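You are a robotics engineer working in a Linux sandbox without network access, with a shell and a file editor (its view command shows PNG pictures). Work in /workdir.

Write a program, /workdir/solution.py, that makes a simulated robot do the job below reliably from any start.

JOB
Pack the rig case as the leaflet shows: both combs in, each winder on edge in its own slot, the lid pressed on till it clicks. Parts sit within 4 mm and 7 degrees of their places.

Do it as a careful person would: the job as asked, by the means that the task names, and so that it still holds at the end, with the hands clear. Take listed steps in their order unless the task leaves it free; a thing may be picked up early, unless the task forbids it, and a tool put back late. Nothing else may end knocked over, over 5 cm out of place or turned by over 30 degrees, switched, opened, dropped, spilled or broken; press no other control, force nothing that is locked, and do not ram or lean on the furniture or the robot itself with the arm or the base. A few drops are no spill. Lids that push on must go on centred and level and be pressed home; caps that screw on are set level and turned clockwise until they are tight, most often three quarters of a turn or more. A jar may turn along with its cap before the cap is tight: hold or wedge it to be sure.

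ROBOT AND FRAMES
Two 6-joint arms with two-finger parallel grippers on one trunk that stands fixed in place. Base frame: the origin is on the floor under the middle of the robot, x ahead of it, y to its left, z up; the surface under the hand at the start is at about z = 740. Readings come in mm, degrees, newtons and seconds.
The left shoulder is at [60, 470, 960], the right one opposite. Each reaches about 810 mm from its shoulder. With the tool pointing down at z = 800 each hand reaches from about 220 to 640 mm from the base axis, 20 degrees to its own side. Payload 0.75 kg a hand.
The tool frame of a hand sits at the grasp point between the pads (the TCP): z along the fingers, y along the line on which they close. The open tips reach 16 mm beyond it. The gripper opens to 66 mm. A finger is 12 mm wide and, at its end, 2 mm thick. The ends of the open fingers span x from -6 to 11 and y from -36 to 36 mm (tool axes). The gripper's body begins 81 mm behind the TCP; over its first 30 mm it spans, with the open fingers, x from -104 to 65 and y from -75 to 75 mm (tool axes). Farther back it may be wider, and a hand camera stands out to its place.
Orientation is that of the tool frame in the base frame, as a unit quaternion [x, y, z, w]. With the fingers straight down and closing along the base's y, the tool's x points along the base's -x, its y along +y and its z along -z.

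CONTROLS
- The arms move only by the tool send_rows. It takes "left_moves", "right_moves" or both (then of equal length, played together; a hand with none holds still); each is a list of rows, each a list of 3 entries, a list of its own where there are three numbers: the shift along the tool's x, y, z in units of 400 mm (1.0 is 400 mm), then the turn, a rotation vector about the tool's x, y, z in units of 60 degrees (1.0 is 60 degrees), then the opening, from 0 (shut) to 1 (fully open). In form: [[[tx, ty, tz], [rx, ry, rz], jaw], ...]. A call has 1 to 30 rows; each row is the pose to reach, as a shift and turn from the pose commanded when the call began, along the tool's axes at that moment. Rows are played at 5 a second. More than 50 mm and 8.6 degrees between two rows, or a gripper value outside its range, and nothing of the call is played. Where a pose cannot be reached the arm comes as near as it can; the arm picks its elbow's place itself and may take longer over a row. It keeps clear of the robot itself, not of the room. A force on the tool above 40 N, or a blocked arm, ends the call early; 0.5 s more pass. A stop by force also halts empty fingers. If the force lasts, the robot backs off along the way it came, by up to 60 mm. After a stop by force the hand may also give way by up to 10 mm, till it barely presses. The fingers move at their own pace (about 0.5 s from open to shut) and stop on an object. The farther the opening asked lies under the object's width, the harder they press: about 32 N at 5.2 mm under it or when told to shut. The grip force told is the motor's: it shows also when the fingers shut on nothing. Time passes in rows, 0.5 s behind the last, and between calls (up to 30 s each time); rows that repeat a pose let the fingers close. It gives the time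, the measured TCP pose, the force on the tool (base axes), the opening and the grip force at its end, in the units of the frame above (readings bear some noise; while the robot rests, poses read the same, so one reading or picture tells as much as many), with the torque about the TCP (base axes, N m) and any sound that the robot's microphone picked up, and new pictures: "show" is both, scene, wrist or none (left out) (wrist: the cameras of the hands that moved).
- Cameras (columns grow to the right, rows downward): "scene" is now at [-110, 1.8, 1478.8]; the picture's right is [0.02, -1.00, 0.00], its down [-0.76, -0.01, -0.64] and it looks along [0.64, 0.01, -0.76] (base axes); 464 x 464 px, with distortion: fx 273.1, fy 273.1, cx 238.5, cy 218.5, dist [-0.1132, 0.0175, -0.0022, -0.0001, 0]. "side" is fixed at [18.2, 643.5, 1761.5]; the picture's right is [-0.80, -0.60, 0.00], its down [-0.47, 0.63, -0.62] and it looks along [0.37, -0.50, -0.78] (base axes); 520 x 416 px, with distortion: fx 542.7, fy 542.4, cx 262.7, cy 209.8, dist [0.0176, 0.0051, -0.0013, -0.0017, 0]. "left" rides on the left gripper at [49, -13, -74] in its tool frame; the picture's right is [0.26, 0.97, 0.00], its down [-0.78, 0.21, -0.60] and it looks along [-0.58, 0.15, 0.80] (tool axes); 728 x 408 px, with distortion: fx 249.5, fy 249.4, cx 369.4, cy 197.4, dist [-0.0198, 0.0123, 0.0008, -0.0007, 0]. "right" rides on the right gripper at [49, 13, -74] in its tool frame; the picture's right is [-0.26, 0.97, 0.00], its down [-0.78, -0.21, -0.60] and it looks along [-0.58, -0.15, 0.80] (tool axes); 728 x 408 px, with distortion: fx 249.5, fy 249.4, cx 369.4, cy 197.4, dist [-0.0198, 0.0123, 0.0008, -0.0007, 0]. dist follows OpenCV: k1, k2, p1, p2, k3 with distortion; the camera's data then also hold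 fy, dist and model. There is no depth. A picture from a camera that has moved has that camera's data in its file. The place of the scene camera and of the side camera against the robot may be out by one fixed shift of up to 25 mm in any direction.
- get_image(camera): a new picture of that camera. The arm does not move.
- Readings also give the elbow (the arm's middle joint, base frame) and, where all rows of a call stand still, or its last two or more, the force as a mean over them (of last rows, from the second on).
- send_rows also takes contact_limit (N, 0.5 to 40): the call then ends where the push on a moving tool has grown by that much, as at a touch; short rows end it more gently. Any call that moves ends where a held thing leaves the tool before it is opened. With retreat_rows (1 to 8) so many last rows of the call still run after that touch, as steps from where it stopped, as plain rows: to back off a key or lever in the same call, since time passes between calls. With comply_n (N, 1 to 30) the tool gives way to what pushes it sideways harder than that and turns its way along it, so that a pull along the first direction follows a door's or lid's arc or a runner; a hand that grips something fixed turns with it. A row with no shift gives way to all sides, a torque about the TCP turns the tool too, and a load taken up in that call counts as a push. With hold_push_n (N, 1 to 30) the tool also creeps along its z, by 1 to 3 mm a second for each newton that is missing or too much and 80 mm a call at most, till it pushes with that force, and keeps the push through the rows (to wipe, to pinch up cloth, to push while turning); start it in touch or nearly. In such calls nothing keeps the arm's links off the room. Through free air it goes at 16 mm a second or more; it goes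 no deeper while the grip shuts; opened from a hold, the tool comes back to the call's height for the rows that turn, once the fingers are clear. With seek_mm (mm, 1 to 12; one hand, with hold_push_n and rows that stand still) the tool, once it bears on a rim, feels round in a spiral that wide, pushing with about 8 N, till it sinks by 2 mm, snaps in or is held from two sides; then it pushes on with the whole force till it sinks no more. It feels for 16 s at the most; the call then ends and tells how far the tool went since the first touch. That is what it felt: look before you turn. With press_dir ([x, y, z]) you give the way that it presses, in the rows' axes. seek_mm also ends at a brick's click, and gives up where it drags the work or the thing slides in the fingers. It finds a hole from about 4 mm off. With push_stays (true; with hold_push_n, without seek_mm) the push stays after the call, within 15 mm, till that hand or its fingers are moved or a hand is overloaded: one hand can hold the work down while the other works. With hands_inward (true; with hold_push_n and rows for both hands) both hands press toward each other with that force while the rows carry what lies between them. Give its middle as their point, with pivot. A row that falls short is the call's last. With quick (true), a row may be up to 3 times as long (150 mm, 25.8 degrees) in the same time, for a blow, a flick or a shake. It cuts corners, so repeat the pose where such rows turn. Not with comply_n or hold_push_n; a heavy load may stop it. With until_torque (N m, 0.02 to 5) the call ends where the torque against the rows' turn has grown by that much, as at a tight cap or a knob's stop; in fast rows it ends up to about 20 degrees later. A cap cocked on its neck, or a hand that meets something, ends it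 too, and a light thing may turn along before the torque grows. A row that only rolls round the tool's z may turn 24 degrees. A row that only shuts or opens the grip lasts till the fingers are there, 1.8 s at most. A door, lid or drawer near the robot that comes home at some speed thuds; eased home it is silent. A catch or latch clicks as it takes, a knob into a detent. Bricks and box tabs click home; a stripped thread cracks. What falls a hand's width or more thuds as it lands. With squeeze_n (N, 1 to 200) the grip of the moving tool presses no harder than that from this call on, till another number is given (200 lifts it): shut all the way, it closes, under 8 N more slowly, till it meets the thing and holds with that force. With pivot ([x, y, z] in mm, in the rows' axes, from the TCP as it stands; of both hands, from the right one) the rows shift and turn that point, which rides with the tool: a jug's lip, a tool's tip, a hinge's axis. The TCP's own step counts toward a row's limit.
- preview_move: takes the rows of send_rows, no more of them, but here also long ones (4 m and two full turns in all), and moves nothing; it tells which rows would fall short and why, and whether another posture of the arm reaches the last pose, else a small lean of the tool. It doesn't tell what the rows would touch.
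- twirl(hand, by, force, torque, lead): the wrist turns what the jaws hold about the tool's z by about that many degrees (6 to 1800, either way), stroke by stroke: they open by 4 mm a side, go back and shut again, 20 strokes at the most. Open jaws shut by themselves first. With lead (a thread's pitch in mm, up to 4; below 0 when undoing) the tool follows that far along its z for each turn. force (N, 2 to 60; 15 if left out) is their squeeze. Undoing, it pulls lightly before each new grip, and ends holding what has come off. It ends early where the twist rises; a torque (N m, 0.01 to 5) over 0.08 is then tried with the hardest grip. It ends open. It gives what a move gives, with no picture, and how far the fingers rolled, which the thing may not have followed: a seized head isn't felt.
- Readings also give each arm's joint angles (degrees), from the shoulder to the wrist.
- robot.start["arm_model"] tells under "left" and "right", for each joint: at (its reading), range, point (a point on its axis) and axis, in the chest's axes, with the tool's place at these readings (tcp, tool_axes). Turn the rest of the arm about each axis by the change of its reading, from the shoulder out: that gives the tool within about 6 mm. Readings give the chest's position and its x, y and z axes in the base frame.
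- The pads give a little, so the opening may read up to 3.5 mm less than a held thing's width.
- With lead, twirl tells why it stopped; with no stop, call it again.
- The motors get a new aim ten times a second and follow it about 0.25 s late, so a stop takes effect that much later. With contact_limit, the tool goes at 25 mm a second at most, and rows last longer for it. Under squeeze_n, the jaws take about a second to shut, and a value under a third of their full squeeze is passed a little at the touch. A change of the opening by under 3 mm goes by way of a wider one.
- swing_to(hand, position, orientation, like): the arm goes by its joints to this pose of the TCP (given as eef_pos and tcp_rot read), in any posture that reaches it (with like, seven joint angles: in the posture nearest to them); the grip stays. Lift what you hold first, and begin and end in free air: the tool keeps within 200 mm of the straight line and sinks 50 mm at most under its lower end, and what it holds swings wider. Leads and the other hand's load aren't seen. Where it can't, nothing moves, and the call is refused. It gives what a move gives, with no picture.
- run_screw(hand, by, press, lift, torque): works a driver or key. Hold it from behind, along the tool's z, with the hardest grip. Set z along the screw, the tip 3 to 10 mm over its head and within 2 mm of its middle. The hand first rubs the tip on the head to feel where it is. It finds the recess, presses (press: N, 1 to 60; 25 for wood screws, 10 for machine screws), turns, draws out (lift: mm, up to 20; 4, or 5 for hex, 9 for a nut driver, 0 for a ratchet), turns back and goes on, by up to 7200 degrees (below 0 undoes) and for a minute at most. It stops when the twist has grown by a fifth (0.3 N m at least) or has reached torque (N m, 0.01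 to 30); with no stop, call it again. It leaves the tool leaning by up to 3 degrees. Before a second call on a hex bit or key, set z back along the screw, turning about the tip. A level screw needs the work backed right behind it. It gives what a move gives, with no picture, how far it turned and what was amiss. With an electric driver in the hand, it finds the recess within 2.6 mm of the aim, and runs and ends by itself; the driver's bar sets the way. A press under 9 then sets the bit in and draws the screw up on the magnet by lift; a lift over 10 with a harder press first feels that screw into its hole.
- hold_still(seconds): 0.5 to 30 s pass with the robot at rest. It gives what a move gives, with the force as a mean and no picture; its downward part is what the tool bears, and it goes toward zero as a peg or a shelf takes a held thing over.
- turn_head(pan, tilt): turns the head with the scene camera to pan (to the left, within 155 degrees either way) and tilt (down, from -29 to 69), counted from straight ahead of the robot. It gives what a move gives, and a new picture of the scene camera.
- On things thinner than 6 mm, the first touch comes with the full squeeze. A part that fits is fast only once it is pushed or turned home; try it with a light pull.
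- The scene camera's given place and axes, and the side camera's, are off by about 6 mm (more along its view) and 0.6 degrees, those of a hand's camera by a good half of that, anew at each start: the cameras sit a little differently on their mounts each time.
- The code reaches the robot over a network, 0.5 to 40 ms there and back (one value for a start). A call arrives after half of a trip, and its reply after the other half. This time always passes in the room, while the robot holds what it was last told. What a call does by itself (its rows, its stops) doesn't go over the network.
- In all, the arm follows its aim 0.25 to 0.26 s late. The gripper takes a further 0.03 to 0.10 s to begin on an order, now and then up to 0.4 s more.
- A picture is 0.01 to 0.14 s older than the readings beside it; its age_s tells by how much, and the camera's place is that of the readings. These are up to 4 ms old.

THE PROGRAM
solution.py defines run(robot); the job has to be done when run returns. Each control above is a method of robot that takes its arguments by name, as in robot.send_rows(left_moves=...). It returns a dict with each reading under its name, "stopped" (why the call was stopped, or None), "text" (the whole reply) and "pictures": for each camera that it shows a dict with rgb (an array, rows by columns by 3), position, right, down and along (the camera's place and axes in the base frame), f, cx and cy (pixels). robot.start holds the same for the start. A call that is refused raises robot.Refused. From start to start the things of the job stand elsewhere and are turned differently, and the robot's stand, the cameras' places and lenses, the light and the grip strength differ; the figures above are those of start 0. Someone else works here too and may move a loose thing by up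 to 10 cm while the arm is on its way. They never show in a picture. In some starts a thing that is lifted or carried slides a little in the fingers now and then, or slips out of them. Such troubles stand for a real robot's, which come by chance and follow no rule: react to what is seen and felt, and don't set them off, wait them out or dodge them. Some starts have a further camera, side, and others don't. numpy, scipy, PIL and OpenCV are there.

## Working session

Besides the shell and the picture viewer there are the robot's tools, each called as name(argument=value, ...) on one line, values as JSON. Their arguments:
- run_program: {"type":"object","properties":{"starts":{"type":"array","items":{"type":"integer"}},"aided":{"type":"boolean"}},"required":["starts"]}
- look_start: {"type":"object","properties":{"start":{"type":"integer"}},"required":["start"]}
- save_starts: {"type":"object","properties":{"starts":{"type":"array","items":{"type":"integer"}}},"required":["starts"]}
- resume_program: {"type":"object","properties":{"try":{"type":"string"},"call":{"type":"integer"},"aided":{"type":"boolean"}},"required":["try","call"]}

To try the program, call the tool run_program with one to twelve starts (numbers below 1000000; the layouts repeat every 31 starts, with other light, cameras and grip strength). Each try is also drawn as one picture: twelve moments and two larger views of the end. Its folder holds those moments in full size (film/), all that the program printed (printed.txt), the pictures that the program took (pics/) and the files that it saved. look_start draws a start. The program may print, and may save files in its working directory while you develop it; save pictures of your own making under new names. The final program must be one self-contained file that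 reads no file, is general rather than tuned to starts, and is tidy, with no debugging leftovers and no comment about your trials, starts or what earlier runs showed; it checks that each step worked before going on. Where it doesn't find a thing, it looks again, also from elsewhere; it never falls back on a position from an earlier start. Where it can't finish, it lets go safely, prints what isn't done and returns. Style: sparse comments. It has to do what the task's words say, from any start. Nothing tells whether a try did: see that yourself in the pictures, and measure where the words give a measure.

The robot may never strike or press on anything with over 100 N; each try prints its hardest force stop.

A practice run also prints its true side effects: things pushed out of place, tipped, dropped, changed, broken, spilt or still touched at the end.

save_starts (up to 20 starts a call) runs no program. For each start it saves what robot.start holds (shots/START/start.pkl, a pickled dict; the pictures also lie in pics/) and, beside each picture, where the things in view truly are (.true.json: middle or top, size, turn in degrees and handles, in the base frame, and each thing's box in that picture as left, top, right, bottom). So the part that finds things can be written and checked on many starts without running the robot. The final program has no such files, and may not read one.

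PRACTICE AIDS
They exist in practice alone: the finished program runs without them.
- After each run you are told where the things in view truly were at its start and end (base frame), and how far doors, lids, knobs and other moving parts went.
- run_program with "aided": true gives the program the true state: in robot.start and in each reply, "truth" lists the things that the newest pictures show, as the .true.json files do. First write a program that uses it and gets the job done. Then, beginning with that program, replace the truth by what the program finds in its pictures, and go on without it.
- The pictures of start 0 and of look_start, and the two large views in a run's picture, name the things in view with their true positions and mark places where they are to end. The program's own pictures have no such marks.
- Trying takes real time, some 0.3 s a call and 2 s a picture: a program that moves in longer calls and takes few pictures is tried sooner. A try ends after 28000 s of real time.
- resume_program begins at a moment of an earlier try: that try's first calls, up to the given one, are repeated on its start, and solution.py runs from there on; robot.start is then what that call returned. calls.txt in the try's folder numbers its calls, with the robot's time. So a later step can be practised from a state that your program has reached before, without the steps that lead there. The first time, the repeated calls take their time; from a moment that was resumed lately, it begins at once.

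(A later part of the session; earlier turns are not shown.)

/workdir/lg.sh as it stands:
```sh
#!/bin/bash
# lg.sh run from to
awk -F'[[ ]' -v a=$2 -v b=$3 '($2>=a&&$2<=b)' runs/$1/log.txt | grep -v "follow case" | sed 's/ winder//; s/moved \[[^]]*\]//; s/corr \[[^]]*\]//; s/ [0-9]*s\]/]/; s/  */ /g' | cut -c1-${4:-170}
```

```bash
cd /workdir && ./lg.sh 015_start6 478 546 170 | grep -v " look "| grep -v comb; cat pic.py | head -40; cat src/b_vision.py
```

```text
[478] follow short blue True 68 0.91 est-true [-0.8 0.1 0.7] yaw -0.3 tilt 134.4/46
[478] held [0. 1. -0.]
[480] follow short blue True 46 0.56 est-true [0.2 -0.5 0. ] yaw 0.4 tilt 179.8/0
[481] aligned off [0.5 0.1 28.1 -0. 0.2 0.2]
[482] follow short blue False 43 0.5 est-true [-0.2 -0.6 -0.3] yaw 0.4 tilt 179.9/0
[482] follow short blue True 66 0.67 est-true [-1.5 -10.1 8.9] yaw -0.1 tilt 176.5/0
[482] p 0.0 f 4.4 w 0 off [-0.7 -9.9 37.1 -3.3 -1.1 -0.3]
[483] p 0.0 f 0.7 w 0 off [-1. -7.6 31.4 -3.6 -0.7 -0.5]
[484] p 0.6 f 1.9 w 0 off [-0.2 -4.7 28.5 -3.7 -0.7 -0.5]
[485] p 0.2 f 3.5 w 0 off [-0.4 -1.5 24.7 -3.7 -0.7 -0.7]
[486] p 3.4 f 4.7 w 0 off [0.5 1. 24.4 -3.6 -0.9 -0.6]
[487] p 3.9 f 6.4 w 0 off [1.1 1.2 24.4 -3.6 -1. -0.6]
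[488] p 3.8 f 5.0 w 0 off [0.9 1. 23.8 -3.6 -1.1 -0.6]
[489] p 3.3 f 4.9 w 0 off [0.3 0.7 22.8 -3.6 -1.1 -0.7]
[491] follow short blue True 55 0.56 est-true [-1.4 -5.8 8.7] yaw -1.2 tilt 176.1/4
[491] p 2.3 f 1.0 w 1 off [-1.5 4.4 20.8 -3.7 -1.3 -2.2]
[493] p 5.4 f 3.8 w 1 off [-1.2 4.3 20.7 -3.6 -1.3 -0.3]
[494] p 5.4 f 5.3 w 1 off [-0.6 4.2 20.3 -3.4 -1.4 0.1]
[495] p 5.5 f 4.1 w 1 off [-0.5 3.8 19.9 -3.3 -1.3 0. ]
[496] p 4.0 f 3.2 w 1 off [-0.3 0.4 17.8 -3.4 -1.2 0.1]
[498] follow short blue True 77 0.79 est-true [-0.9 -6.5 7.9] yaw -1.2 tilt 177.5/11
[498] p 3.2 f 0.6 w 2 off [-1.2 -5.8 16.1 2.4 -0.6 -0.3]
[499] p 3.1 f 5.8 w 2 off [0.8 -3.6 15. 2.4 -0.7 -0.4]
[500] p 3.5 f 5.9 w 2 off [1.1 -3.2 14.9 2.4 -0.7 -0.6]
[501] p 4.3 f 7.0 w 2 off [1. -1.3 15.2 2.4 -0.8 -0.8]
[502] p 3.6 f 3.4 w 2 off [0.4 0.1 15.4 2.4 -0.8 -0.7]
[504] follow short blue True 57 0.78 est-true [-1.3 -4.8 7.9] yaw -1.7 tilt 177.5/14
[504] p 4.2 f 2.9 w 3 off [-1. 3.7 15. 2.4 -0.7 -0.9]
[505] p 4.0 f 8.5 w 3 off [-0.9 3.7 14. 2.5 -0.8 -0.9]
[507] follow short blue True 62 0.61 est-true [-1.3 -3.6 7.7] yaw -1.8 tilt 179.9/12
[508] aligned off [-0.2 0.5 28.4 -0. -0. 0.1]
[509] follow short blue True 67 0.67 est-true [-0.9 -4.4 7.2] yaw -1.6 tilt 179.9/12
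[509] p 0.0 f 4.6 w 0 off [0.2 0.1 28.4 0. -0.1 0.1]
[510] p 0.5 f 4.8 w 0 off [1. -0.1 25.4 0.1 -0.2 -0. ]
[511] p 2.5 f 7.3 w 0 off [0.2 -0.3 24. 0. -0.1 -0. ]
[512] p 4.4 f 9.6 w 0 off [-0.5 0.5 22.8 0.1 -0.2 -0.1]
[513] p 0.0 f 4.0 w 0 off [-0.8 -0.2 18.2 0.1 0. -0. ]
[514] p 0.0 f 6.4 w 0 off [-0.9 -1.6 14.6 -0.2 0.3 -0. ]
[515] p 0.2 f 7.1 w 0 off [-0.7 -1.8 13.3 -0.3 0.3 0. ]
[516] p 3.4 f 13.9 w 0 off [-0.2 -1.5 13. -0.4 0.5 -0.1]
[517] p 2.4 f 12.1 w 0 off [-0. -1.2 13.1 -0.5 0.4 -0.4]
[518] p 5.4 f 16.8 w 0 off [0.1 -0.4 12.9 -0.7 0.5 -0.5]
[520] follow short blue True 65 0.77 est-true [-0.8 -3.2 7.7] yaw -1.9 tilt 178.7/14
[520] p 5.3 f 16.3 w 1 off [-0.3 1.9 13.9 1.2 0.5 -1.2]
[522] p 4.4 f 10.9 w 1 off [-0.4 2.5 13.9 1.4 0.6 -0.7]
[523] p 3.5 f 8.3 w 1 off [-0.5 2.5 14.1 1.4 0.7 -0.5]
[524] p 2.6 f 6.1 w 1 off [-0.7 2.6 14.2 1.4 0.8 -0. ]
[525] p 3.5 f 14.7 w 1 off [-0.5 2.5 14. 1.5 0.8 0.1]
[527] follow short blue True 70 0.83 est-true [-1.5 -2.2 7.1] yaw -1.6 tilt 178.3/14
[527] p 1.8 f 4.6 w 2 off [-0.7 3.7 13.3 1.4 1. -0. ]
[528] p 4.6 f 15.6 w 2 off [-0.6 3.6 12.8 1.8 0.6 -0. ]
[529] p 3.8 f 13.2 w 2 off [-0.6 3.1 13. 1.9 0.4 0.1]
[530] p 2.8 f 11.2 w 2 off [-0.6 2.6 13. 2. 0.5 0.1]
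[531] p 5.7 f 16.0 w 2 off [-0.4 2. 12.8 2.3 0.3 0.2]
[532] p 4.7 f 14.1 w 2 off [-0.7 1.5 12.8 2.4 0.3 0.3]
[534] follow short blue True 65 0.77 est-true [-1.3 -4.2 7. ] yaw -1.1 tilt 177.6/13
[534] p 3.1 f 10.4 w 3 off [-0.3 -4.5 12.3 2.3 0.6 0.4]
[535] SAY short blue: does not go in
[539] aligned off [-0.3 -0.1 13.5 -0.3 0.2 0.2]
[540] p 0.0 f 7.0 w 0 off [-0.3 0.1 13.4 -0.3 0.2 0.2]
[541] p 3.0 f 10.4 w 0 off [-0.4 0.8 12.9 -0.2 0.1 0.2]
[542] p 3.4 f 11.9 w 0 off [0.1 2.7 10.3 0.1 -0.2 0.4]
[545] follow short blue True 75 0.76 est-true [-0.8 -0.6 9.1] yaw -0.5 tilt 179.6/0
[545] released off [0.2 5.4 9.1 -0.3 -0.2 1.5]
# pic.py run calls : raw pictures
import sys
from replay import *
import numpy as np
d=glob.glob('runs/'+sys.argv[1])[0]; L=records(d); nums=sorted({int(os.path.basename(f).split('_')[0]) for f in glob.glob(d+'/pics/*.png')})
M=dict(zip([i for i,(n,k,r) in enumerate(L) if isinstance(r,dict) and r['pictures']],nums)); ims=[]
for n in eval(sys.argv[2]):
    im=cv2.imread(glob.glob('%s/pics/%03d_*.png'%(d,M[n]))[0])
    im=np.ascontiguousarray(im[::-1,::-1]) if im.shape[1]==728 else cv2.resize(im[90:350],(728,408))
    im=(255*(im/255.)**.8).astype(np.uint8); cv2.putText(im,str(n),(5,20),0,.7,(0,255,0),2); ims.append(im)
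while len(ims)>1 and len(ims)%2: ims.append(ims[0]*0)
cv2.imwrite('v/a.png',np.vstack([np.hstack(ims[i:i+2]) for i in range(0,len(ims),2)]))


# ---------------------------------------------------------------- edge fitting

PAINTS = {
    'none': (90, 90, 90), 'table': (175, 140, 100), 'board': (118, 122, 118), 'line': (190, 192, 188),
    'block': (175, 142, 95), 'case': (48, 49, 53), 'rib': (105, 107, 112), 'comb': (205, 205, 200),
    'mat': (84, 85, 89), 'pane': (62, 76, 76), 'paper': (210, 210, 210), 'red': (170, 38, 42), 'orange': (220, 112, 40),
    'yellow': (205, 172, 38), 'green': (48, 128, 58), 'blue': (34, 76, 168),
}
HUES = {'red': (8, 45, .35), 'orange': (48, 71, .52), 'yellow': (75, 108, .4),
        'green': (115, 190, .25), 'blue': (205, 260, .25)}
PAINT = {name: i for i, name in enumerate(PAINTS)}
OPPONENT = np.array([[1 / 3, 1, .5], [1 / 3, -1, .5], [1 / 3, 0, -1]], np.float32)
SIDE_SHADE = -0.45


def features(rgb):
    """Log brightness, red against green, yellow against blue."""
    return np.log(np.asarray(rgb, np.float32) + 12) @ OPPONENT


LOOKS = features(list(PAINTS.values()))


def colour_masks(looks, slack=0):
    """Which pixels show each colour, given their features relative to grey; with slack, also under glare."""
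    hue, purity = np.arctan2(looks[..., 2], looks[..., 1]) / DEG % 360, norm(looks[..., 1:])
    return {colour: (hue > a - 10 * slack) & (hue < b + 10 * slack) & (purity > least * (1 - .55 * slack))
            for colour, (a, b, least) in HUES.items()}


def box(x, y, z, paint):
    return [min(x), min(y), min(z), max(x), max(y), max(z), PAINT[paint]]


class Shape:
    """A rigid set of boxes with points strewn along their edges."""

    def __init__(self, boxes, step=1.5):
        boxes = np.array(boxes, float)
        self.lo, self.hi, self.paint = boxes[:, :3], boxes[:, 3:6], boxes[:, 6].astype(int)
        self.extent, self.panes = np.array([self.lo.min(0), self.hi.max(0)]), self.paint == PAINT['pane']
        rows = []
        for i, size in enumerate(self.hi - self.lo):
            if self.paint[i] == PAINT['table']:
                continue
            for axis, a, b in itertools.product(range(3), (0, 1), (0, 1)):
                pitch = step if size[axis] < 300 else 2 * step
                n = int(round(size[axis] / pitch))
                part = np.tile(np.r_[np.roll([0., a, b], axis), axis, i, pitch, len(rows)], (n, 1))
                part[:, axis] = (np.arange(n) + .5) / max(n, 1)
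                rows.append(part)
        rows = np.vstack(rows)
        fraction, owner = rows[:, :3], rows[:, 4].astype(int)
        self.points = self.lo[owner] + fraction * (self.hi - self.lo)[owner]
        self.along = np.eye(3)[rows[:, 3].astype(int)]
        self.faces = (2 * fraction - 1) * (1 - self.along)
        self.step, self.edge = rows[:, 5], rows[:, 6].astype(int)


def slabs(origin, rays, lo, hi):
    step = 1 / np.where(abs(rays) < 1e-7, 1e-7, rays).astype(np.float32).T[:, :, None]
    a = (lo - origin).astype(np.float32).T[:, None] * step
    b = (hi - origin).astype(np.float32).T[:, None] * step
    enter = np.minimum(a, b)
    near, far = enter.max(0), np.maximum(a, b).min(0)
    return np.where((near <= far) & (far > 0), near, np.inf), enter


def cast(origin, rays, bodies):
    """What each ray meets first among (shape, pose) pairs: distance, paint, body, how far the face looks up."""
    depth, upward = np.full(len(rays), np.inf), np.ones(len(rays))
    paint, owner = np.zeros(len(rays), int), np.full(len(rays), -1)
    for k, (shape, T) in enumerate(bodies):
        o, d = apply(inv(T), origin), rays @ T[:3, :3]
        i = np.flatnonzero(slabs(o, d, shape.extent[:1], shape.extent[1:])[0][:, 0] < depth)
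        if not len(i):
            continue
        near, enter = slabs(o, d[i], shape.lo, shape.hi)
        near[:, shape.panes] = np.inf
        rows, first = np.arange(len(i)), near.argmin(1)
        closer = near[rows, first] < depth[i]
        i, rows, first = i[closer], rows[closer], first[closer]
        depth[i], paint[i], owner[i] = near[rows, first], shape.paint[first], k
        axis = enter[:, rows, first].argmax(0)
        upward[i] = -np.sign(d[i, axis]) * T[2, axis]
    return depth, paint, owner, upward


def panes_crossed(origin, rays, depth, bodies):
    """How many see-through faces tint each ray; the walls of a shell show from its inside only."""
    count = np.zeros(len(rays))
    for shape, T in bodies:
        if shape.panes.any():
            d, lo, hi = rays @ T[:3, :3], shape.lo[shape.panes], shape.hi[shape.panes]
            outward = d[:, :2] @ (lo + hi).T[:2] >= 0
            count += (outward & (slabs(apply(inv(T), origin), d, lo, hi)[0] < depth[:, None])).sum(1)
    return count


class Edges:
    """Model points with their edge direction and the change of colour across the edge; at folds it may go either way."""

    def __init__(self, points, along, change, variance=1.5, folds=False):
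        self.points, self.along, self.change, self.variance, self.folds = points, along, change, variance, folds
        weight = change * [0.25, 1, 1]
        self.weight = (weight / np.maximum((weight * change).sum(1), 1e-6)[:, None]).astype(np.float32)

    def __len__(self):
        return len(self.points)

    def moved(self, T):
        return Edges(apply(T, self.points), self.along @ T[:3, :3].T, self.change, self.variance, self.folds)


class Fit:
    def __init__(self, motion, cov, matched=0, shown=0):
        self.motion, self.cov, self.matched, self.shown = motion, cov, matched, shown
        self.share = matched / max(shown, 1)
        self.evidence = matched * self.share ** 2
        self.info, self.pull = np.zeros((6, 6)), np.zeros(6)


class View:
    """One picture with its lens, its camera's pose and the pixels that are not hidden."""

    def __init__(self, picture, reach=480., spacing=4.):
        self.reach, self.spacing = reach, spacing
        self.rgb = np.asarray(picture['rgb'], np.float32)
        self.features = features(cv2.GaussianBlur(self.rgb, (0, 0), 0.7))
        self.focal = np.array([picture['f'], picture.get('fy', picture['f'])])
        self.centre = np.array([picture['cx'], picture['cy']])
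        self.dist = np.array(picture.get('dist', np.zeros(5)), float)
        u, _, vt = np.linalg.svd(np.c_[picture['right'], picture['down'], picture['along']])
        self.pose = pose(picture['position'], u @ vt)
        self.clear = np.zeros(self.rgb.shape[:2], np.uint8)
        self.clear[2:-2, 2:-2] = 1
        looks = self.features[::4, ::4].reshape(-1, 3)
        dull = looks[(norm(looks[:, 1:]) < .22) & (looks[:, 0] > 4.4) & (looks[:, 0] < 5.45)]
        self.features[..., 1:] -= np.median(np.vstack([dull, np.zeros((200, 3))]), 0)[1:].astype(np.float32)

    def project(self, points):
        c = apply(inv(self.pose), points)
        x, y = np.moveaxis(c[..., :2] / np.maximum(c[..., 2:], 1.), -1, 0)
        k1, k2, p1, p2, k3 = self.dist
        r = np.minimum(x * x + y * y, 4)
        gain = 1 + r * (k1 + r * (k2 + r * k3))
        a, b = np.clip(x, -2, 2), np.clip(y, -2, 2)
        bent = [x * gain + 2 * p1 * a * b + p2 * (r + 2 * a * a), y * gain + p1 * (r + 2 * b * b) + 2 * p2 * a * b]
        return np.stack(bent, -1) * self.focal + self.centre

    def rays(self, pixels):
        flat = (np.asarray(pixels, float).reshape(-1, 1, 2) - self.centre) / self.focal
        xy = cv2.undistortPoints(flat, np.eye(3), self.dist)[:, 0]
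        return unit(np.c_[xy, np.ones(len(xy))]) @ self.pose[:3, :3].T

    def on_level(self, pixels, z):
        rays, eye = self.rays(pixels), self.pose[:3, 3]
        return eye + rays * ((z - eye[2]) / np.minimum(rays[:, 2], -1e-3))[:, None]

    def shows(self, pixels):
        h, w = self.clear.shape
        return self.clear[np.clip(pixels[..., 1] + .5, 0, h - 1).astype(int),
                          np.clip(pixels[..., 0] + .5, 0, w - 1).astype(int)] > 0

    def sees(self, points):
        return self.shows(self.project(points)) & ((points - self.pose[:3, 3]) @ self.pose[:3, 2] > 10)

    def hide(self, corners, margin=2):
        """Masks the convex body with these corners."""
        depth = (corners - self.pose[:3, 3]) @ self.pose[:3, 2] - 4
        cuts = [corners[i] + (corners[j] - corners[i]) * depth[i] / (depth[i] - depth[j])
                for i in np.flatnonzero(depth > 0) for j in np.flatnonzero(depth <= 0)]
        if depth.max() > 0:
            hull = cv2.convexHull(np.round(self.project(np.vstack([corners[depth > 0]] + cuts))).astype(np.int32))
            cv2.fillConvexPoly(self.clear, hull, 0)
            cv2.polylines(self.clear, [hull], True, 0, 2 * margin + 1)

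    def across(self, points, along):
        """Pixels, unit normals in the picture and pixels per mm along the edge."""
        pixels = self.project(points)
        tangent = self.project(points + along * .5) - pixels
        return pixels, unit(tangent)[:, ::-1] * [1, -1], 2 * norm(tangent)

    def edges(self, bodies, others, spacing):
        """The edges of the (shape, pose) pairs that should show among the others."""
        eye, found = self.pose[:3, 3], []
        for shape, T in bodies:
            toward, points = apply(inv(T), eye) - shape.points, apply(T, shape.points)
            i = ((shape.faces * toward).max(1) > 0) & (norm(toward) < self.reach) & self.sees(points)
            points, along = points[i], shape.along[i] @ T[:3, :3].T
            pixels, normals, scale = self.across(points, along)
            keep = np.diff(np.cumsum(scale * shape.step[i]) // spacing, prepend=0) > 0
            edge = shape.edge[i][keep]
            found.append([a[keep] for a in (points, along, pixels, normals)] + [np.bincount(edge)[edge]])
        points, along, pixels, normals, in_line = (np.concatenate(a) for a in zip(*found))
        if not len(points):
            return Edges(points, along, points)
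        rays = self.rays(np.vstack([pixels - .6 * normals, pixels + .6 * normals]))
        depth, paint, owner, upward = (a.reshape(2, -1) for a in cast(eye, rays, [*bodies, *others]))
        look = LOOKS[paint].astype(float)
        look[..., 0] += SIDE_SHADE * (1 - np.clip(upward, 0, 1)) * (paint != PAINT['case'])
        own, other = (panes_crossed(eye, rays, depth.ravel(), group).reshape(2, -1) for group in (bodies, others))
        look += (1 - .55 ** (own + other))[..., None] * (LOOKS[PAINT['pane']] - look)
        change = look[1] - look[0]
        off = depth - norm(points - eye)
        slack = 1.5 + .015 * norm(points - eye)
        solid = ((owner < len(bodies)) & (abs(off) < slack)).any(0) & (norm(change) > .25)
        keep = (solid | (own[0] != own[1]) & (norm(change) > .09)) & (off.min(0) > -slack)
        folds = (paint[0] == paint[1]) & (paint[0] >= PAINT['red'])
        return Edges(points[keep], along[keep], change[keep], 1 + .07 * in_line[keep], folds[keep, None])

    @staticmethod
    def strip(image, pixels, normals, offsets):
        at = (pixels[:, None] + offsets[..., None] * normals[:, None]).astype(np.float32)
        return cv2.remap(image, at, None, cv2.INTER_LINEAR, borderMode=cv2.BORDER_REPLICATE), at

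    def responses(self, edges, pixels, normals, reach):
        """How much each place across each edge looks like that edge, 0 to 1."""
        strip, at = self.strip(self.features, pixels, normals, np.arange(-reach - 1.5, reach + 2)[None])
        step = strip[:, 3:] - strip[:, :-3]
        response = np.einsum('ntc,nc->nt', step, edges.weight)
        response = np.maximum(response, -.7 * response * edges.folds)
        scale = np.array([.5, 1, 1], np.float32)
        agree = response * norm(edges.change * scale)[:, None] / (norm(step * scale) + .01)
        shown = self.shows(at)
        response = np.tanh(np.maximum(response - .06, 0) * 2.2) * np.clip(agree * 2 - .5, 0, 1)
        return response, shown[:, 3:] & shown[:, :-3]

    def sharpen(self, pixels, normals, offsets):
        """The steepest place of the colour step near each offset, to a fraction of a pixel."""
        grid = np.arange(-3, 3.1, .5)
        strip = self.strip(self.rgb, pixels, normals, offsets[:, None] + grid)[0]
        slope = np.einsum('ntc,nc->nt', strip[:, 2:] - strip[:, :-2], strip[:, 9] - strip[:, 3])
        slope = np.maximum(slope - .45 * slope[:, 2:-2].max(1, keepdims=True), 1e-6)
        return offsets + slope @ grid[1:-1] / slope.sum(1)

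    def linearise(self, edges, motion, pivot):
        points = apply(motion, edges.points)
        pixels, normals, _ = self.across(points, edges.along @ motion[:3, :3].T)
        shift = ((self.project(points + .1 * np.eye(3)[:, None]) - pixels) * normals).sum(-1).T * 10
        return pixels, normals, np.c_[shift, np.cross(points - apply(motion, pivot), shift)]

    def search(self, edges, pivot, cov):
        """The twist about the pivot that lays the most edges on their like; an annealed random search."""
        pixels, normals, J = self.linearise(edges, np.eye(4), pivot)
        root = np.linalg.cholesky(cov)
        _, sizes, axes = np.linalg.svd(J @ root / np.sqrt(len(J)), full_matrices=False)
        root = root @ axes.T
        A = (J @ root).T.astype(np.float32)
        reach = int(np.clip(3 * np.percentile(norm(A.T), 90), 6, 110))
        response, shown = self.responses(edges, pixels, normals, reach)
        response = np.where(shown, response, 0).astype(np.float32)
        base = np.arange(len(J)) * (2 * reach + 1)
        random = np.random.default_rng(0)
        z = np.vstack([np.zeros(6), random.normal(size=(2000, 6)) * random.uniform(.4, 1.5, (2000, 1))])
        width = np.clip(.3 * sizes[1], 1.5, 9)
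        while True:
            size = 2 * int(round(width * .75)) + 1
            soft = ndimage.uniform_filter1d(ndimage.maximum_filter1d(response, size), size)
            soft = np.where(shown, soft, np.maximum(soft, .25))
            soft[:, [0, -1]] = .1
            at = np.clip(z.astype(np.float32) @ A + (reach + .5), 0, 2 * reach).astype(np.int32)
            score = soft.ravel()[at + base].mean(1) - (z * z).sum(1) * max(.003, .5 / len(J))
            best = z[np.argsort(-score)[:30]]
            if width <= 1.5:
                return root @ best[0]
            jitter = random.normal(size=(750, 6)) * np.minimum(.5, .45 * width / np.maximum(sizes, 1e-6))
            z = np.vstack([best, np.repeat(best, 25, 0) + jitter])
            width *= .7

    def match(self, edges, pixels, normals, width):
        reach = int(2 * width + 1)
        response, shown = self.responses(edges, pixels, normals, reach)
        grid = np.arange(-reach, reach + 1)
        peaks = response * shown * (response >= ndimage.maximum_filter1d(response, 3))
        peaks[:, [0, -1]] = 0
        k = (peaks * np.exp(-.5 * (grid / (1.3 * width)) ** 2)).argmax(1)
        strength = peaks[np.arange(len(k)), k]
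        return self.sharpen(pixels, normals, grid[k]), np.where(strength > .15, strength, 0), shown[:, reach]

    def fit(self, edges_at, pivot, cov, wide=True):
        """The rigid motion of a model, with prior `cov` about `pivot`, that matches the picture.

        edges_at(motion) gives the model's visible edges after such a motion."""
        twist, prior = np.zeros(6), np.linalg.inv(cov)

        def motion():
            return nudged(pose(pivot), twist) @ pose(-pivot)

        if wide:
            edges = edges_at(motion())
            if len(edges) >= 8:
                twist = self.search(edges, pivot, cov)
        for widths in ((5, 3), (2, 1.4, 1.2)) if wide else ((2.5, 1.6, 1.2),):
            edges, start = edges_at(motion()), motion()
            if len(edges) < 8:
                return Fit(np.eye(4), cov)
            for width in widths:
                pixels, normals, J = self.linearise(edges, motion() @ inv(start), apply(start, pivot))
                offset, strength, shown = self.match(edges, pixels, normals, width)
                step = np.zeros(6)
                for _ in range(4):
                    weight = strength / (1 + ((offset - J @ step) / (.7 * width)) ** 2) ** 2 / edges.variance
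                    info = J.T @ (J * weight[:, None])
                    step = np.linalg.solve(info + prior, J.T @ (weight * offset) - prior @ twist)
                twist = np.r_[twist[:3] + step[:3], rotvec(rot(step[3:]) @ rot(twist[3:]))]
        good = (strength > 0) & (abs(offset - J @ step) < 1.3)
        result = Fit(motion(), np.linalg.inv(info + prior), good.sum(), (shown | good).sum())
        result.info, result.pull = info, (info + prior) @ twist
        result.edges, result.good = edges, good
        return result

    def locate(self, bodies, others, cov, wide=True):
        """Corrects the camera's pose against bodies that stand still."""
        guess = self.pose

        def edges_at(motion):
            self.pose = inv(motion) @ guess
            edges = self.edges(bodies, others, 1.75 * self.spacing)
            self.pose = guess
            return edges.moved(motion)

        result = self.fit(edges_at, guess[:3, 3], cov, wide)
        result.pose = inv(result.motion) @ guess
        return result

    def track(self, body, others, cov, wide=True):
        """Corrects a body's pose."""
        shape, T = body
        result = self.fit(lambda motion: self.edges([(shape, motion @ T)], others, self.spacing), T[:3, 3], cov, wide)
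        result.pose = result.motion @ T
        return result

    def slide(self, thing, T, others):
        """How far along its length a coloured bar lies from T, and the length in mm that still does not agree."""
        lo, hi, eye = thing.patch[0], thing.patch[-1], self.pose[:3, 3]
        origin, marks = apply(inv(T), eye), np.arange(-hi[0] - 30, hi[0] + 30)
        points = apply(T, np.outer(marks, EX) + np.clip(origin, lo + 3.5, hi - 3.5) * [0, 1, 1])
        rays, pixels = unit(points - eye), self.project(points)
        depth, paint, _, _ = cast(eye, rays, others)
        behind = depth - norm(points - eye)
        telling = self.sees(points) & (behind > 0) & (paint != PAINT[thing.colour])
        uncluttered = (paint > PAINT['table']) | (behind < 45)
        looks = cv2.remap(self.features, pixels[None].astype(np.float32), None, cv2.INTER_LINEAR)[0]
        offsets = np.outer(np.arange(-30, 30.1, .5), EX)
        covered = np.isfinite(slabs(origin, rays @ T[:3, :3], lo + offsets, hi + offsets)[0])
        surely, maybe = (colour_masks(looks, slack)[thing.colour][:, None] for slack in (0, 1))
        wrong = np.where(covered, ~maybe, surely & uncluttered[:, None])[telling].sum(0)
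        best = np.argmin(wrong + .3 * norm(offsets))
        return offsets[best], wrong[best]
```

```bash
cd /workdir && cat src/g_find.py src/h_plan.py
```

```text
# ---------------------------------------------------------------- finding things

def sight_board(view, bodies):
    """Matches a plan of the board to a picture laid flat; gives the board's pose and the match."""
    level, step, size = TABLE_HEIGHT + BOARD_THICKNESS, 6, 261
    origin = np.array([500., 0, level])
    ground = np.c_[(lattice((0, 0), (size - 1, size - 1), 1) - size // 2) * step, np.zeros(size * size)]
    flat = cv2.remap(view.features, view.project(ground + origin).reshape(size, size, 2).astype(np.float32), None,
                     cv2.INTER_LINEAR, borderMode=cv2.BORDER_REPLICATE)
    corner, eye = np.array([-210., -414, 0]), 5000 * EZ
    points = np.c_[lattice(corner[:2], (162, 414), step), np.zeros(63 * 139)]
    plan = LOOKS[cast(eye, unit(points - eye), bodies)[1]].reshape(63, 139, 3)
    gain, best = np.float32([1, 1.5, 1.5]), (-1, None)
    for yaw in range(-60, 61, 2):
        turned = cv2.warpAffine(flat.clip([3.5, -.1, -.1], [6, .3, .6]).astype(np.float32),
                                cv2.getRotationMatrix2D((size // 2, size // 2), -yaw, 1), (size, size),
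                                borderMode=cv2.BORDER_REPLICATE)
        _, match, _, (column, row) = cv2.minMaxLoc(cv2.matchTemplate(turned * gain, plan * gain, cv2.TM_CCOEFF_NORMED))
        if match > best[0]:
            best = match, pose(origin) @ turn(EZ, yaw) @ pose(ground[row * size + column] - corner)
    return best


class Chart:
    """A picture laid flat just above the board; for each paint a cell is unknown (0), without it (1) or with it (2)."""

    STEP, LEVEL = 2, 10.
    GRID = np.stack(np.meshgrid(np.arange(-320., 380, STEP), np.arange(-540., 580, STEP), LEVEL, indexing='ij'), -1)[:, :, 0]

    def __init__(self, view):
        self.view, self.eye = view, view.pose[:3, 3]
        pixels = view.project(self.GRID)
        clear = view.sees(self.GRID) & (unit(self.eye - self.GRID)[..., 2] > .5)
        looks = cv2.remap(view.features, pixels.astype(np.float32), None, cv2.INTER_LINEAR)
        x, y = self.GRID[..., 0], self.GRID[..., 1]
        board = (abs(x + 25) < 160) & (abs(y) < 390)
        bare = clear & board & ((abs(x) > 85) | (abs(y) > 130)) & (norm(looks[..., 1:]) < .25)
        looks -= np.median(looks[bare], 0) if bare.sum() > 200 else LOOKS[PAINT['board']]
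        masks = colour_masks(looks)
        known = clear & ~np.any(list(masks.values()), 0)
        pale, light = norm(looks[..., 1:]) < .18, np.where(clear, looks[..., 0], 1)
        masks['comb'] = pale & (light > .14) & (cv2.morphologyEx(light, cv2.MORPH_TOPHAT, np.ones((21, 21))) > .22)
        masks['paper'] = pale & ~board
        self.cells = {}
        for paint, mask in masks.items():
            mask = cv2.morphologyEx((mask & clear).astype(np.uint8), cv2.MORPH_OPEN, disc(1))
            mask = cv2.morphologyEx(mask, cv2.MORPH_CLOSE, disc(5 if paint == 'comb' else 3))
            self.cells[paint] = np.where(mask, 2, known).astype(np.uint8)

    def blobs(self, paint):
        count, labels, stats, _ = cv2.connectedComponentsWithStats(self.cells[paint] // 2)
        return [self.GRID[labels == k] for k in range(1, count) if stats[k, cv2.CC_STAT_AREA] > 60]

    def at_height(self, points, z):
        return self.eye + (points - self.eye) * (z - self.eye[2]) / np.minimum(points[..., 2:] - self.eye[2], -10)

    def outline(self, corners):
        return (self.at_height(corners, self.LEVEL) - self.GRID[0, 0])[:, :2] / self.STEP

    def erase(self, paint, corners):
        hull = cv2.convexHull(np.round(self.outline(corners))[:, ::-1].astype(np.int32))
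        cv2.polylines(self.cells[paint], [hull], True, 0, 3)
        cv2.fillConvexPoly(self.cells[paint], hull, 0)

    def tally(self, paint, corners):
        """Counts the cells of each kind in the rim around a convex body's outline, and within it."""
        outline = self.outline(corners)
        (top, left), (bottom, right) = np.maximum([outline.min(0) - 7, outline.max(0) + 9], 0).astype(int)
        window = self.cells[paint][top:bottom, left:right]
        if not window.size:
            return np.zeros((2, 3))
        zones = np.zeros(window.shape, np.uint8)
        hull = cv2.convexHull(((outline - (top, left))[:, ::-1] * 8).astype(np.int32))
        cv2.polylines(zones, [hull], True, 3, 13, shift=3)
        cv2.fillConvexPoly(zones, hull, 6, shift=3)
        return np.bincount((zones + window).ravel(), minlength=9).reshape(3, 3)[1:]


def overlap(charts, paint, corners):
    """How well a convex body's outlines agree with the patches of its paint, 0 to 1."""
    rim, within = sum(chart.tally(paint, corners) for chart in charts)
    return within[2] / (within @ [.03, 1, 1] + rim[2] + 10)


def fit_outline(charts, paint, corners, T, scales):
    """Moves a convex body, by about `scales` (a twist), till its outlines agree best."""
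    free = np.diag(scales)[np.flatnonzero(scales)]
    result = optimize.minimize(lambda z: .002 * z @ z - overlap(charts, paint, apply(nudged(T, z @ free), corners)),
                               np.zeros(len(free)), method='Nelder-Mead',
                               options=dict(initial_simplex=np.eye(len(free) + 1, len(free), -1), xatol=.1, fatol=.005))
    return -result.fun, nudged(T, result.x @ free)


def guesses(charts, thing, terrain):
    """The poses in which the part could have made the patches of its colour, by places, the likeliest first."""
    found, seeds = [], []
    for chart in charts:
        for blob in chart.blobs(thing.colour):
            _, sizes, axes = np.linalg.svd(blob - blob.mean(0), full_matrices=False)
            spare = sizes[0] * np.sqrt(3 / len(blob)) - thing.patch[:, 0].max()
            for middle in [blob.mean(0) + k * spare * axes[0] for k in (SIDES if spare > 35 else [0])]:
                if all(norm(middle - other) > 18 or abs(axes[0] @ axis) < .95 for other, axis in seeds):
                    seeds.append((middle, axes[0]))
                    found += stances(charts, chart, thing, terrain, middle, axes[0])
    places, scales = [], np.r_[5, 5, 4, np.array([7, 7, 5]) * DEG]
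    found.sort(key=lambda guess: -guess[0])
    while found and len(places) < 4:
        here = [guess for guess in found if apart(guess[1], found[0][1])[0] < 25]
        found = [guess for guess in found if apart(guess[1], here[0][1])[0] >= 25]
        firsts = {abs(T[2, 2]) > .5: (T, near) for _, T, near in reversed(here)}
        scores, poses = zip(*(fit_outline(near, thing.colour, thing.patch, T, scales) for T, near in firsts.values()))
        places.append((max(scores), poses))
    return [poses for score, poses in sorted(places, key=lambda place: -place[0]) if score > .35]


def stances(charts, chart, thing, terrain, middle, direction):
    around = middle + lattice((-30, -30, 0), (30, 30, 0))
    near = [other for other in charts if other is chart or other.tally(thing.colour, around)[1, 1:].sum() > 300]
    for roll in (0, 90) if thing.kind != 'lid' else (0,):
        T = turn(EZ, heading(direction)) @ turn(EX, roll)
        hull = apply(T, thing.hull)
        T[:3, 3] = chart.at_height(middle, np.median(terrain.height(middle + hull)) - hull[:, 2].min())
        yield *fit_outline(near, thing.colour, thing.patch, T, [10, 10, 0, 0, 0, 10 * DEG]), near


def overview(cell):
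    """Looks at the whole board with the head's camera; gives the chart and the base's pose as seen from there."""
    for arm in cell.arms:
        cell.park(arm)
    for pan, tilt in ((0, 48), (-25, 52), (25, 52), (0, 35)):
        view = View(cell.call(cell.robot.turn_head, pan=pan, tilt=tilt)['pictures']['scene'], 2000., 1.7)
        camera, fixed = view.pose, cell.bodies()[:2]
        view.pose = inv(sight_board(view, fixed)[1]) @ camera
        L = lever(view.pose[:3, 3])
        fit = view.locate(fixed, cell.bodies()[2:], L @ spread([8, 8, 12], [1, 1, 1.5]) @ L.T)
        if fit.share > .5 and fit.matched > 300:
            view.pose, board = fit.pose, camera @ inv(fit.pose)
            board = pose((*board[:2, 3], TABLE_HEIGHT + BOARD_THICKNESS)) @ turn(EZ, rotvec(board)[2] / DEG)
            return Chart(view), inv(board)
    raise Setback('the kit board is not in sight')


def find_leaflet(cell, chart):
    """Places the leaflet by its white sheet."""
    corners, found = apply(SHEET_LEAN, lattice(*SHEET.extent)), [(.6, None)]
    for blob in chart.blobs('paper'):
        front = blob[blob[:, 0] <= np.percentile(blob[:, 0], 40)]
        foot = chart.at_height(np.r_[np.percentile(front[:, 0], 12), np.median(front, 0)[1:]], -BOARD_THICKNESS)
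        found.append(fit_outline([chart], 'paper', corners, pose(foot), [20, 20, 0, 0, 0, 10 * DEG]))
    foot = max(found, key=lambda guess: guess[0])[1]
    if foot is None:
        raise Setback('the leaflet is not in sight')
    fit = chart.view.track((SHEET, foot @ SHEET_LEAN), cell.bodies(), spread([6, 6, .5], [.2, .5, 2], foot))
    cell.leaflet = leaflet_shape(), fit.pose @ inv(SHEET_LEAN)


def read_stripes(view, sheet):
    """The colours of the stripes in the leaflet's picture from above, nearest first; None if one is not clear."""
    order = {}
    for kind, (a, b) in STRIPES.items():
        stripes = lattice((0, a, -5), (0, b, 5), 1) + np.outer(FIRST_STRIPE + STRIPE_PITCH * np.arange(5), EZ)[:, None]
        pixels = view.project(apply(sheet, stripes))
        masks = colour_masks(1.5 * cv2.remap(view.features, pixels.astype(np.float32), None, cv2.INTER_LINEAR))
        votes = np.transpose([(masks[colour] & view.shows(pixels)).mean(1) for colour in COLOURS])
        order[kind] = [COLOURS[k] for k in votes.argmax(1)]
        if len(set(order[kind])) < 5 or (votes.max(1) < .6 * votes.sum(1) + .02).any():
            return None
    return order


def read_leaflet(cell):
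    sheet, spent = cell.leaflet[1] @ SHEET_LEAN, []
    panel = apply(sheet, (0, np.mean(list(STRIPES.values())), FIRST_STRIPE + 2 * STRIPE_PITCH))
    for distance in (230, 190, 270, 170):
        view = cell.inspect(panel, distance, cell.arms, spent, unit(EZ - sheet[:3, 0] * 2))
        spent.append(view.pose[:3, 3])
        order = read_stripes(view, view.track((SHEET, sheet), cell.bodies(), spread([6, 6, .5], [.2, .5, 2])).pose)
        note('leaflet %s' % order)
        if order:
            return order
    raise Setback('the leaflet cannot be read')


def closeness(view, thing, T):
    """About how many pixels a picture gives a millimetre of the part, less as more of it is hidden."""
    return view.sees(apply(T, thing.patch)).mean() ** 2 * view.focal[0] / norm(T[:3, 3] - view.pose[:3, 3])


def seen_closely(charts, thing, T):
    return any(closeness(chart.view, thing, T) > .6 for chart in charts)


def prove(cell, charts, thing, T):
    """Fits a guess to the edges in the closest pictures; gives how well it agrees (0 to 1), on how much, and the pose."""
    charts = sorted(charts, key=lambda chart: -closeness(chart.view, thing, T))[:3]
    cov, matched, shown = spread([4, 3, 3], [2 if thing.kind == 'lid' else 9, 3, 2], T), 0, 10
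    for chart in charts + charts[:1]:
        fit = chart.view.track((thing.shape, T), cell.bodies(thing), cov)
        matched, shown = matched + fit.matched, shown + fit.shown
        if fit.share > .5:
            T, cov = fit.pose, fit.cov + spread(.4, .4)
    return matched / shown * overlap(charts, thing.colour, apply(T, thing.patch)) ** .5, matched, T


def identify(cell, charts, thing, poses):
    """The best of these poses, if any is good; a comb's outline does not tell which way its teeth point."""
    poses = [T for T in poses if seen_closely(charts, thing, T)]
    score, _, T = max([(0, 0, None)] + [prove(cell, charts, thing, T) for T in poses], key=lambda proof: proof[0])
    if thing.kind == 'comb' and score > .2:
        score, _, T = max((prove(cell, charts, thing, T @ turn(EX, roll)) for roll in range(0, 360, 30)),
                          key=lambda proof: proof[0] ** 2 * proof[1])
    note('identify %s %.2f' % (thing.name, score))
    return T if score > (.55 if thing.winder else .45) else None


def search(cell, charts, thing):
    """Looks for a part wherever its colour shows, and then all over the board."""
    terrain, visited = Terrain(cell.bodies(cell.lid)), []
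    known = [apply(twin.pose, twin.patch) for twin in cell.things if twin.pose is not None and twin.colour == thing.colour]
    known.append(apply(cell.leaflet[1] @ SHEET_LEAN, lattice(*SHEET.extent)))
    for _ in range(14):
        for chart, corners in itertools.product(charts, known):
            chart.erase(thing.colour, corners)
        guessed = guesses(charts, thing, terrain)
        if visited or guessed and seen_closely(charts, thing, guessed[0][0]):
            thing.pose = identify(cell, charts, thing, sum(guessed, ()))
        places = [(poses[0][:3, 3], 2) for poses in guessed] + [(p, 1) for p in lattice((-150, -330, 0), (90, 330, 0), 240)]
        places = [p for p, looks in places if sum(norm(p - q) < 50 for q in visited) < looks]
        if thing.pose is not None or not places:
            return
        visited.append(places[0])
        with contextlib.suppress(Setback):
            charts.append(Chart(cell.inspect(places[0], 210, cell.arms, [chart.eye for chart in charts])))


def strike_missing(cell, chart, *sure):
    """Forgets the loose parts that the chart shows not to be where they were; tells if there were any."""
    missing = []
    for thing in cell.things:
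        if thing.pose is not None and not thing.packed and thing not in sure:
            _, without, painted = chart.tally(thing.colour, apply(thing.pose, thing.patch))[1]
            if without > 1.5 * painted + 30:
                note('missing %s %d %d' % (thing.name, without, painted))
                missing.append(thing)
                thing.pose = None
    return bool(missing)


def take_stock(cell, charts=None):
    """Finds the parts whose place is not known; larger ones first, as they hide smaller twins."""
    charts = charts or [overview(cell)[0]]
    strike_missing(cell, charts[0])
    for thing in sorted(cell.things, key=lambda thing: -thing.half[0]):
        if thing.pose is None:
            search(cell, charts, thing)
            thing.check_seat()


def audit(cell, things):
    """Looks at these parts, from several sides if need be; tells whether they all sit in their places."""
    spent, doubtful = [], list(things)
    for suspect in things:
        for distance in (170, 150, 190):
            if suspect in doubtful:
                view = cell.inspect(suspect.home[:3, 3], distance, cell.arms, spent, unit(EZ - EX))
                spent = spent[-2:] + [view.pose[:3, 3]]
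                cell.follow_case(view)
                doubtful = [t for t in doubtful if not (closeness(view, t, t.home) > .7 and cell.confirm(view, t))]
        if suspect in doubtful:
            if not cell.follow(view, suspect, spread([3, 3, 4], 4)):
                suspect.pose = None
            suspect.check_seat()
    return all(thing.packed for thing in things)


# ---------------------------------------------------------------- choosing a grasp

Plan = collections.namedtuple('Plan', 'cost arm face grasp span held purpose goal')
HOVER = 55.


def girth(thing, face):
    """Half the width between the fingers and half the height, for a grasp from that face."""
    return thing.handle[[2, 1] if face % 2 else [1, 2]]


def grasps(thing, face):
    """Tool poses in the part's frame that take it from that face, and their costs."""
    length, top = thing.handle[0], girth(thing, face)[1]
    offsets = [-39, -13, 13, 39] if thing.kind == 'comb' else [x for x in range(-48, 49, 12) if abs(x) < length - 12]
    tools, costs = [], []
    for flip, pitch, offset, shallow in itertools.product((0, 180), range(-48, 49, 8), offsets, (0, 4)):
        lowest = (TIP - PAD)[2] * np.cos(pitch * DEG) + 5 * abs(np.sin(pitch * DEG))
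        height = max(top - 7, lowest + 1.2 - top) + shallow
        if height - lowest < top - 6:
            tools.append(turn(EX, 90 * face) @ turn(EZ, flip) @ pose((offset, 0, height)) @ DOWN
                         @ turn(EY, pitch) @ pose(-PAD))
            wanted = .55 * length * np.sign(pitch + .1) * (face % 2)
            costs.append(((pitch - 20) / 24) ** 2 + ((offset - wanted) / (18 if thing.winder else 12)) ** 2 + shallow)
    return np.array(tools), np.array(costs)


def pick_costs(arm, thing, T, face, tools, terrain):
    """For each grasp the cheapest way to make it, askew if the arm is too short for a square one."""
    width, top = girth(thing, face)
    U = turn(EX, 90 * face)
    pads = np.tile(np.eye(4), (len(tools), 1, 1))
    pads[:, :3, 3] = tools[:, :3] @ np.r_[PAD, 1]
    best, made, spans = np.full(len(tools), np.inf), tools.copy(), np.zeros(len(tools))
    resting = terrain.depth(apply(T, thing.hull), 4) + 3
    skews = [(((roll * width / 10) ** 2 / min(top, 12) + (yaw / 7) ** 2), roll, yaw)
             for roll in range(-30, 31, 5) for yaw in range(-48, 49, 8) if width * abs(np.sin(roll * DEG)) < .35 * top]
    for penalty, roll, yaw in sorted(skews):
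        lift = (width + 5) * abs(np.sin(roll * DEG)) * (top < 10)
        span = (2 * width + 10 * abs(np.sin(yaw * DEG))) / np.cos(yaw * DEG)
        local = pads @ U @ pose(lift * EZ) @ turn(EZ, yaw) @ turn(EX, roll) @ inv(U) @ np.linalg.inv(pads) @ tools
        world = T @ local
        cost = penalty + np.maximum(arm.strain(world), arm.strain(shifted(world, HOVER * EZ)) / 2)
        hopeful = np.flatnonzero(cost < best)
        swung = apply(world[hopeful] @ np.linalg.inv(tools[hopeful]), thing.hull)
        cost[hopeful] += terrain.crowding(world[hopeful], span + 10) + (terrain.depth(swung, 4) - resting).clip(0) / 2
        better = cost < best
        best[better], made[better], spans[better] = cost[better], local[better], span
    return best, made, spans


def goal_costs(arm, thing, face, tools, goals, penalties, terrain=None):
    """For each grasp the cheapest of the part's goal poses, and its cost."""
    world = goals[:, None] @ tools
    cost = penalties[:, None] + np.maximum(arm.strain(world), arm.strain(shifted(world, HOVER * EZ)) / 2)
    cost[world[..., 2, 2] > -.4] = np.inf
    if terrain:
        cost[np.isfinite(cost)] += terrain.crowding(world[np.isfinite(cost)], 2 * girth(thing, face)[0] + 6)
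    return cost.min(0), goals[cost.argmin(0)]


def homes(thing):
    """The part's packed poses with their costs; a winder may go into its slot leaning a little."""
    foot, scale = -thing.half[2] * EZ * .5, 3 if thing.winder else .8
    options = [(like, (lean / scale) ** 2) for lean in range(-12, 13, 2)
               for like in thing.likes(thing.home @ about(foot, turn(EX, lean)))]
    return tuple(np.array(column) for column in zip(*options))


def free_spots(thing, face, terrain, otherwise):
    """Poses with that face up on empty parts of the board; if there is none, the pose `otherwise`."""
    stance = turn(EZ, 90) @ turn(EX, -90 * face)
    hull = apply(stance, thing.hull)
    places = lattice((-145, -330), (95, 330), (15, 30)) @ np.eye(2, 3) - hull[:, 2].min() * EZ
    free = terrain.height(places[:, None] + hull, 20).max(1) < 1
    free &= terrain.height(places[:, None] + 1.2 * hull.clip(-70, 70)).min(1) > -1
    return np.array([pose(place) @ turn(EZ, yaw) @ stance for place in places[free] for yaw in (0, 180)] or [otherwise])


def plan_move(cell, thing, giver=None):
    """The best next move for a part: home, or first onto the board, into the other hand, or along the table."""
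    terrain, plans = cell.terrain(thing), []
    face = thing.face(EZ - EY * giver.side if giver else EZ)
    upright = face % 2 == 0 if thing.winder else face == 0
    tools, base = grasps(thing, face)
    spots = free_spots(thing, face, terrain, giver.source if giver else thing.pose)
    onward = norm(spots[:, :3, 3] - thing.pose[:3, 3]) / 300 + (5 if upright or giver else 15)
    homing = {arm: goal_costs(arm, thing, face, tools, *homes(thing), terrain) for arm in cell.arms if upright}
    if upright:
        onward += np.min([(arm.strain(spots[:, None] @ tools) + base + homing[arm][0]).min(1) for arm in homing], 0)
    for arm in cell.arms:
        if arm is giver:
            continue
        cost, made, spans = pick_costs(arm, thing, thing.pose, face, tools, terrain)
        if giver:
            hand = np.vstack([finger_points(2 * girth(thing, face)[0] + 16), HOUSING_POINTS])
            cost += (10 - hand_distance(apply(inv(giver.tool) @ thing.pose @ made, hand), giver.width + 10)).clip(0) ** 2
        routes = {'aside': goal_costs(arm, thing, face, tools, spots, onward)}
        if upright:
            routes['home'] = homing[arm]
        elif not giver:
            routes['pass'] = pass_costs(arm, thing, face, tools, terrain)
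        for purpose, (ending, goals) in routes.items():
            k = np.argmin(base + cost + ending)
            plans.append(Plan(base[k] + cost[k] + ending[k], arm, face, made[k], spans[k], tools[k], purpose, goals[k]))
    if not giver and girth(thing, face)[1] < 10 and cheapest(plans).cost > 20:
        plans += drag_plans(cell, thing, face, terrain)
    best = cheapest(plans)
    if best.cost > 150:
        raise Setback('no grasp in reach')
    return best


def pass_costs(arm, thing, face, tools, terrain):
    """As goal_costs, for holding the part out between the arms with its next face and a free end toward the other."""
    place = pose((*apply(arm.stand, 390 * EX)[:2], 85)) @ turn(EX, -45 * arm.side)
    goals = np.array([place @ turn(EZ, yaw) @ turn(EX, -90 * face) for yaw in (0, 180)])
    bottom_offered = (goals[:, 2, 2] < 0) * (2 if thing.winder or face == 2 else 40)
    cost, goals = goal_costs(arm, thing, face, tools, goals, bottom_offered, terrain)
    covered = apply(tools, PAD - np.outer([15, 70], EZ))[..., 0]
    free_end = thing.half[0] + np.maximum(covered.min(1), -covered.max(1))
    return cost + (48 - free_end).clip(0) ** 2 / 2, goals


def drag_plans(cell, thing, face, terrain):
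    """Ways to slide a flat part under a fingertip to where it can be grasped."""
    (tools, base), top = grasps(thing, face), girth(thing, face)[1]
    level = turn(EZ, heading(thing.pose[:3, 0])) @ turn(EX, -90 * face)
    core = thing.hull * (1 - [8, 1, 4] / thing.half)
    depth = terrain.depth(apply(thing.pose, core), 0)
    xs = np.unique(np.clip(thing.pose[0, 3] + np.array([-25, -12, -6, 0, 6, 12, 20, 35]), TABLE_EDGE + 12, 205))
    for x, dy in itertools.product(xs, (0, -40, 40, -100, 100, -170, 170, -250, 250)):
        goal = shifted(level, (x, thing.pose[1, 3] + dy, 0))
        ground = terrain.height(apply(goal, core))
        goal[2, 3] = ground.max() + top
        offset = gap(thing.pose, goal)[:3]
        free = terrain.depth(apply(thing.pose, core) + np.linspace(0, offset * [1, 1, 0], 30)[:, None], 0).max() < depth + 1
        if free and np.ptp(ground) < 1 and norm(offset[:2]) > 3 * max(1, -offset[2]) and abs(goal[1, 3]) < 410 - thing.half[0]:
            cost = min((pick_costs(arm, thing, goal, face, tools, terrain)[0] + base).min() for arm in cell.arms)
            ahead = thing.pose[:3, 0] * thing.half[0] * np.clip(offset @ thing.pose[:3, 0] / 300, -.35, .35)
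            effort, arm, tool = plan_touch(cell, terrain, thing.pose[:3, 3] + ahead + top * EZ, -10 * EZ, offset - 10 * EZ)
            grasp = inv(thing.pose) @ tool
            yield Plan(8 + norm(offset) / 50 + cost + effort / 2, arm, face, grasp, 0, grasp, 'drag', goal)


def plan_aside(cell, arm):
    """A free place on the board for what the hand holds."""
    thing, terrain = arm.load, cell.terrain()
    face = thing.face(-arm.tool[:3, 2])
    spots = free_spots(thing, face, terrain, arm.source)
    way = norm(spots[:, :3, 3] - thing.pose[:3, 3]) / 100 - 2 * spots[:, :3, 0] @ thing.pose[:3, 0]
    cost = way + arm.strain(spots @ inv(arm.grip))
    if not np.isfinite(cost).any():
        raise Setback('no free place in reach')
    return spots[cost.argmin()]


def plan_touch(cell, terrain, spot, *ways):
    """The cost, the arm and the pose of its shut fingers on a point, from where they can push these ways."""
    options = []
    for arm in cell.arms:
        tools = arm.leanings(spot) @ DOWN @ pose(-TIP)
        tools[:, :3, 3] += tools[:, :3, 0] * np.clip(30 * tools[:, 2, :1], -5, 5)
        cost = sum(arm.strain(shifted(tools, way)) for way in (HOVER * EZ, *ways)) + 8 * (1 + tools[:, 2, 2])
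        cost += terrain.crowding(shifted(tools, 2 * EZ), 0) + 4 * abs(tools[:, 2, 1]) + .5 * (arm in cell.parked)
        options.append((cost.min(), arm, tools[cost.argmin()]))
    return cheapest(options)
```

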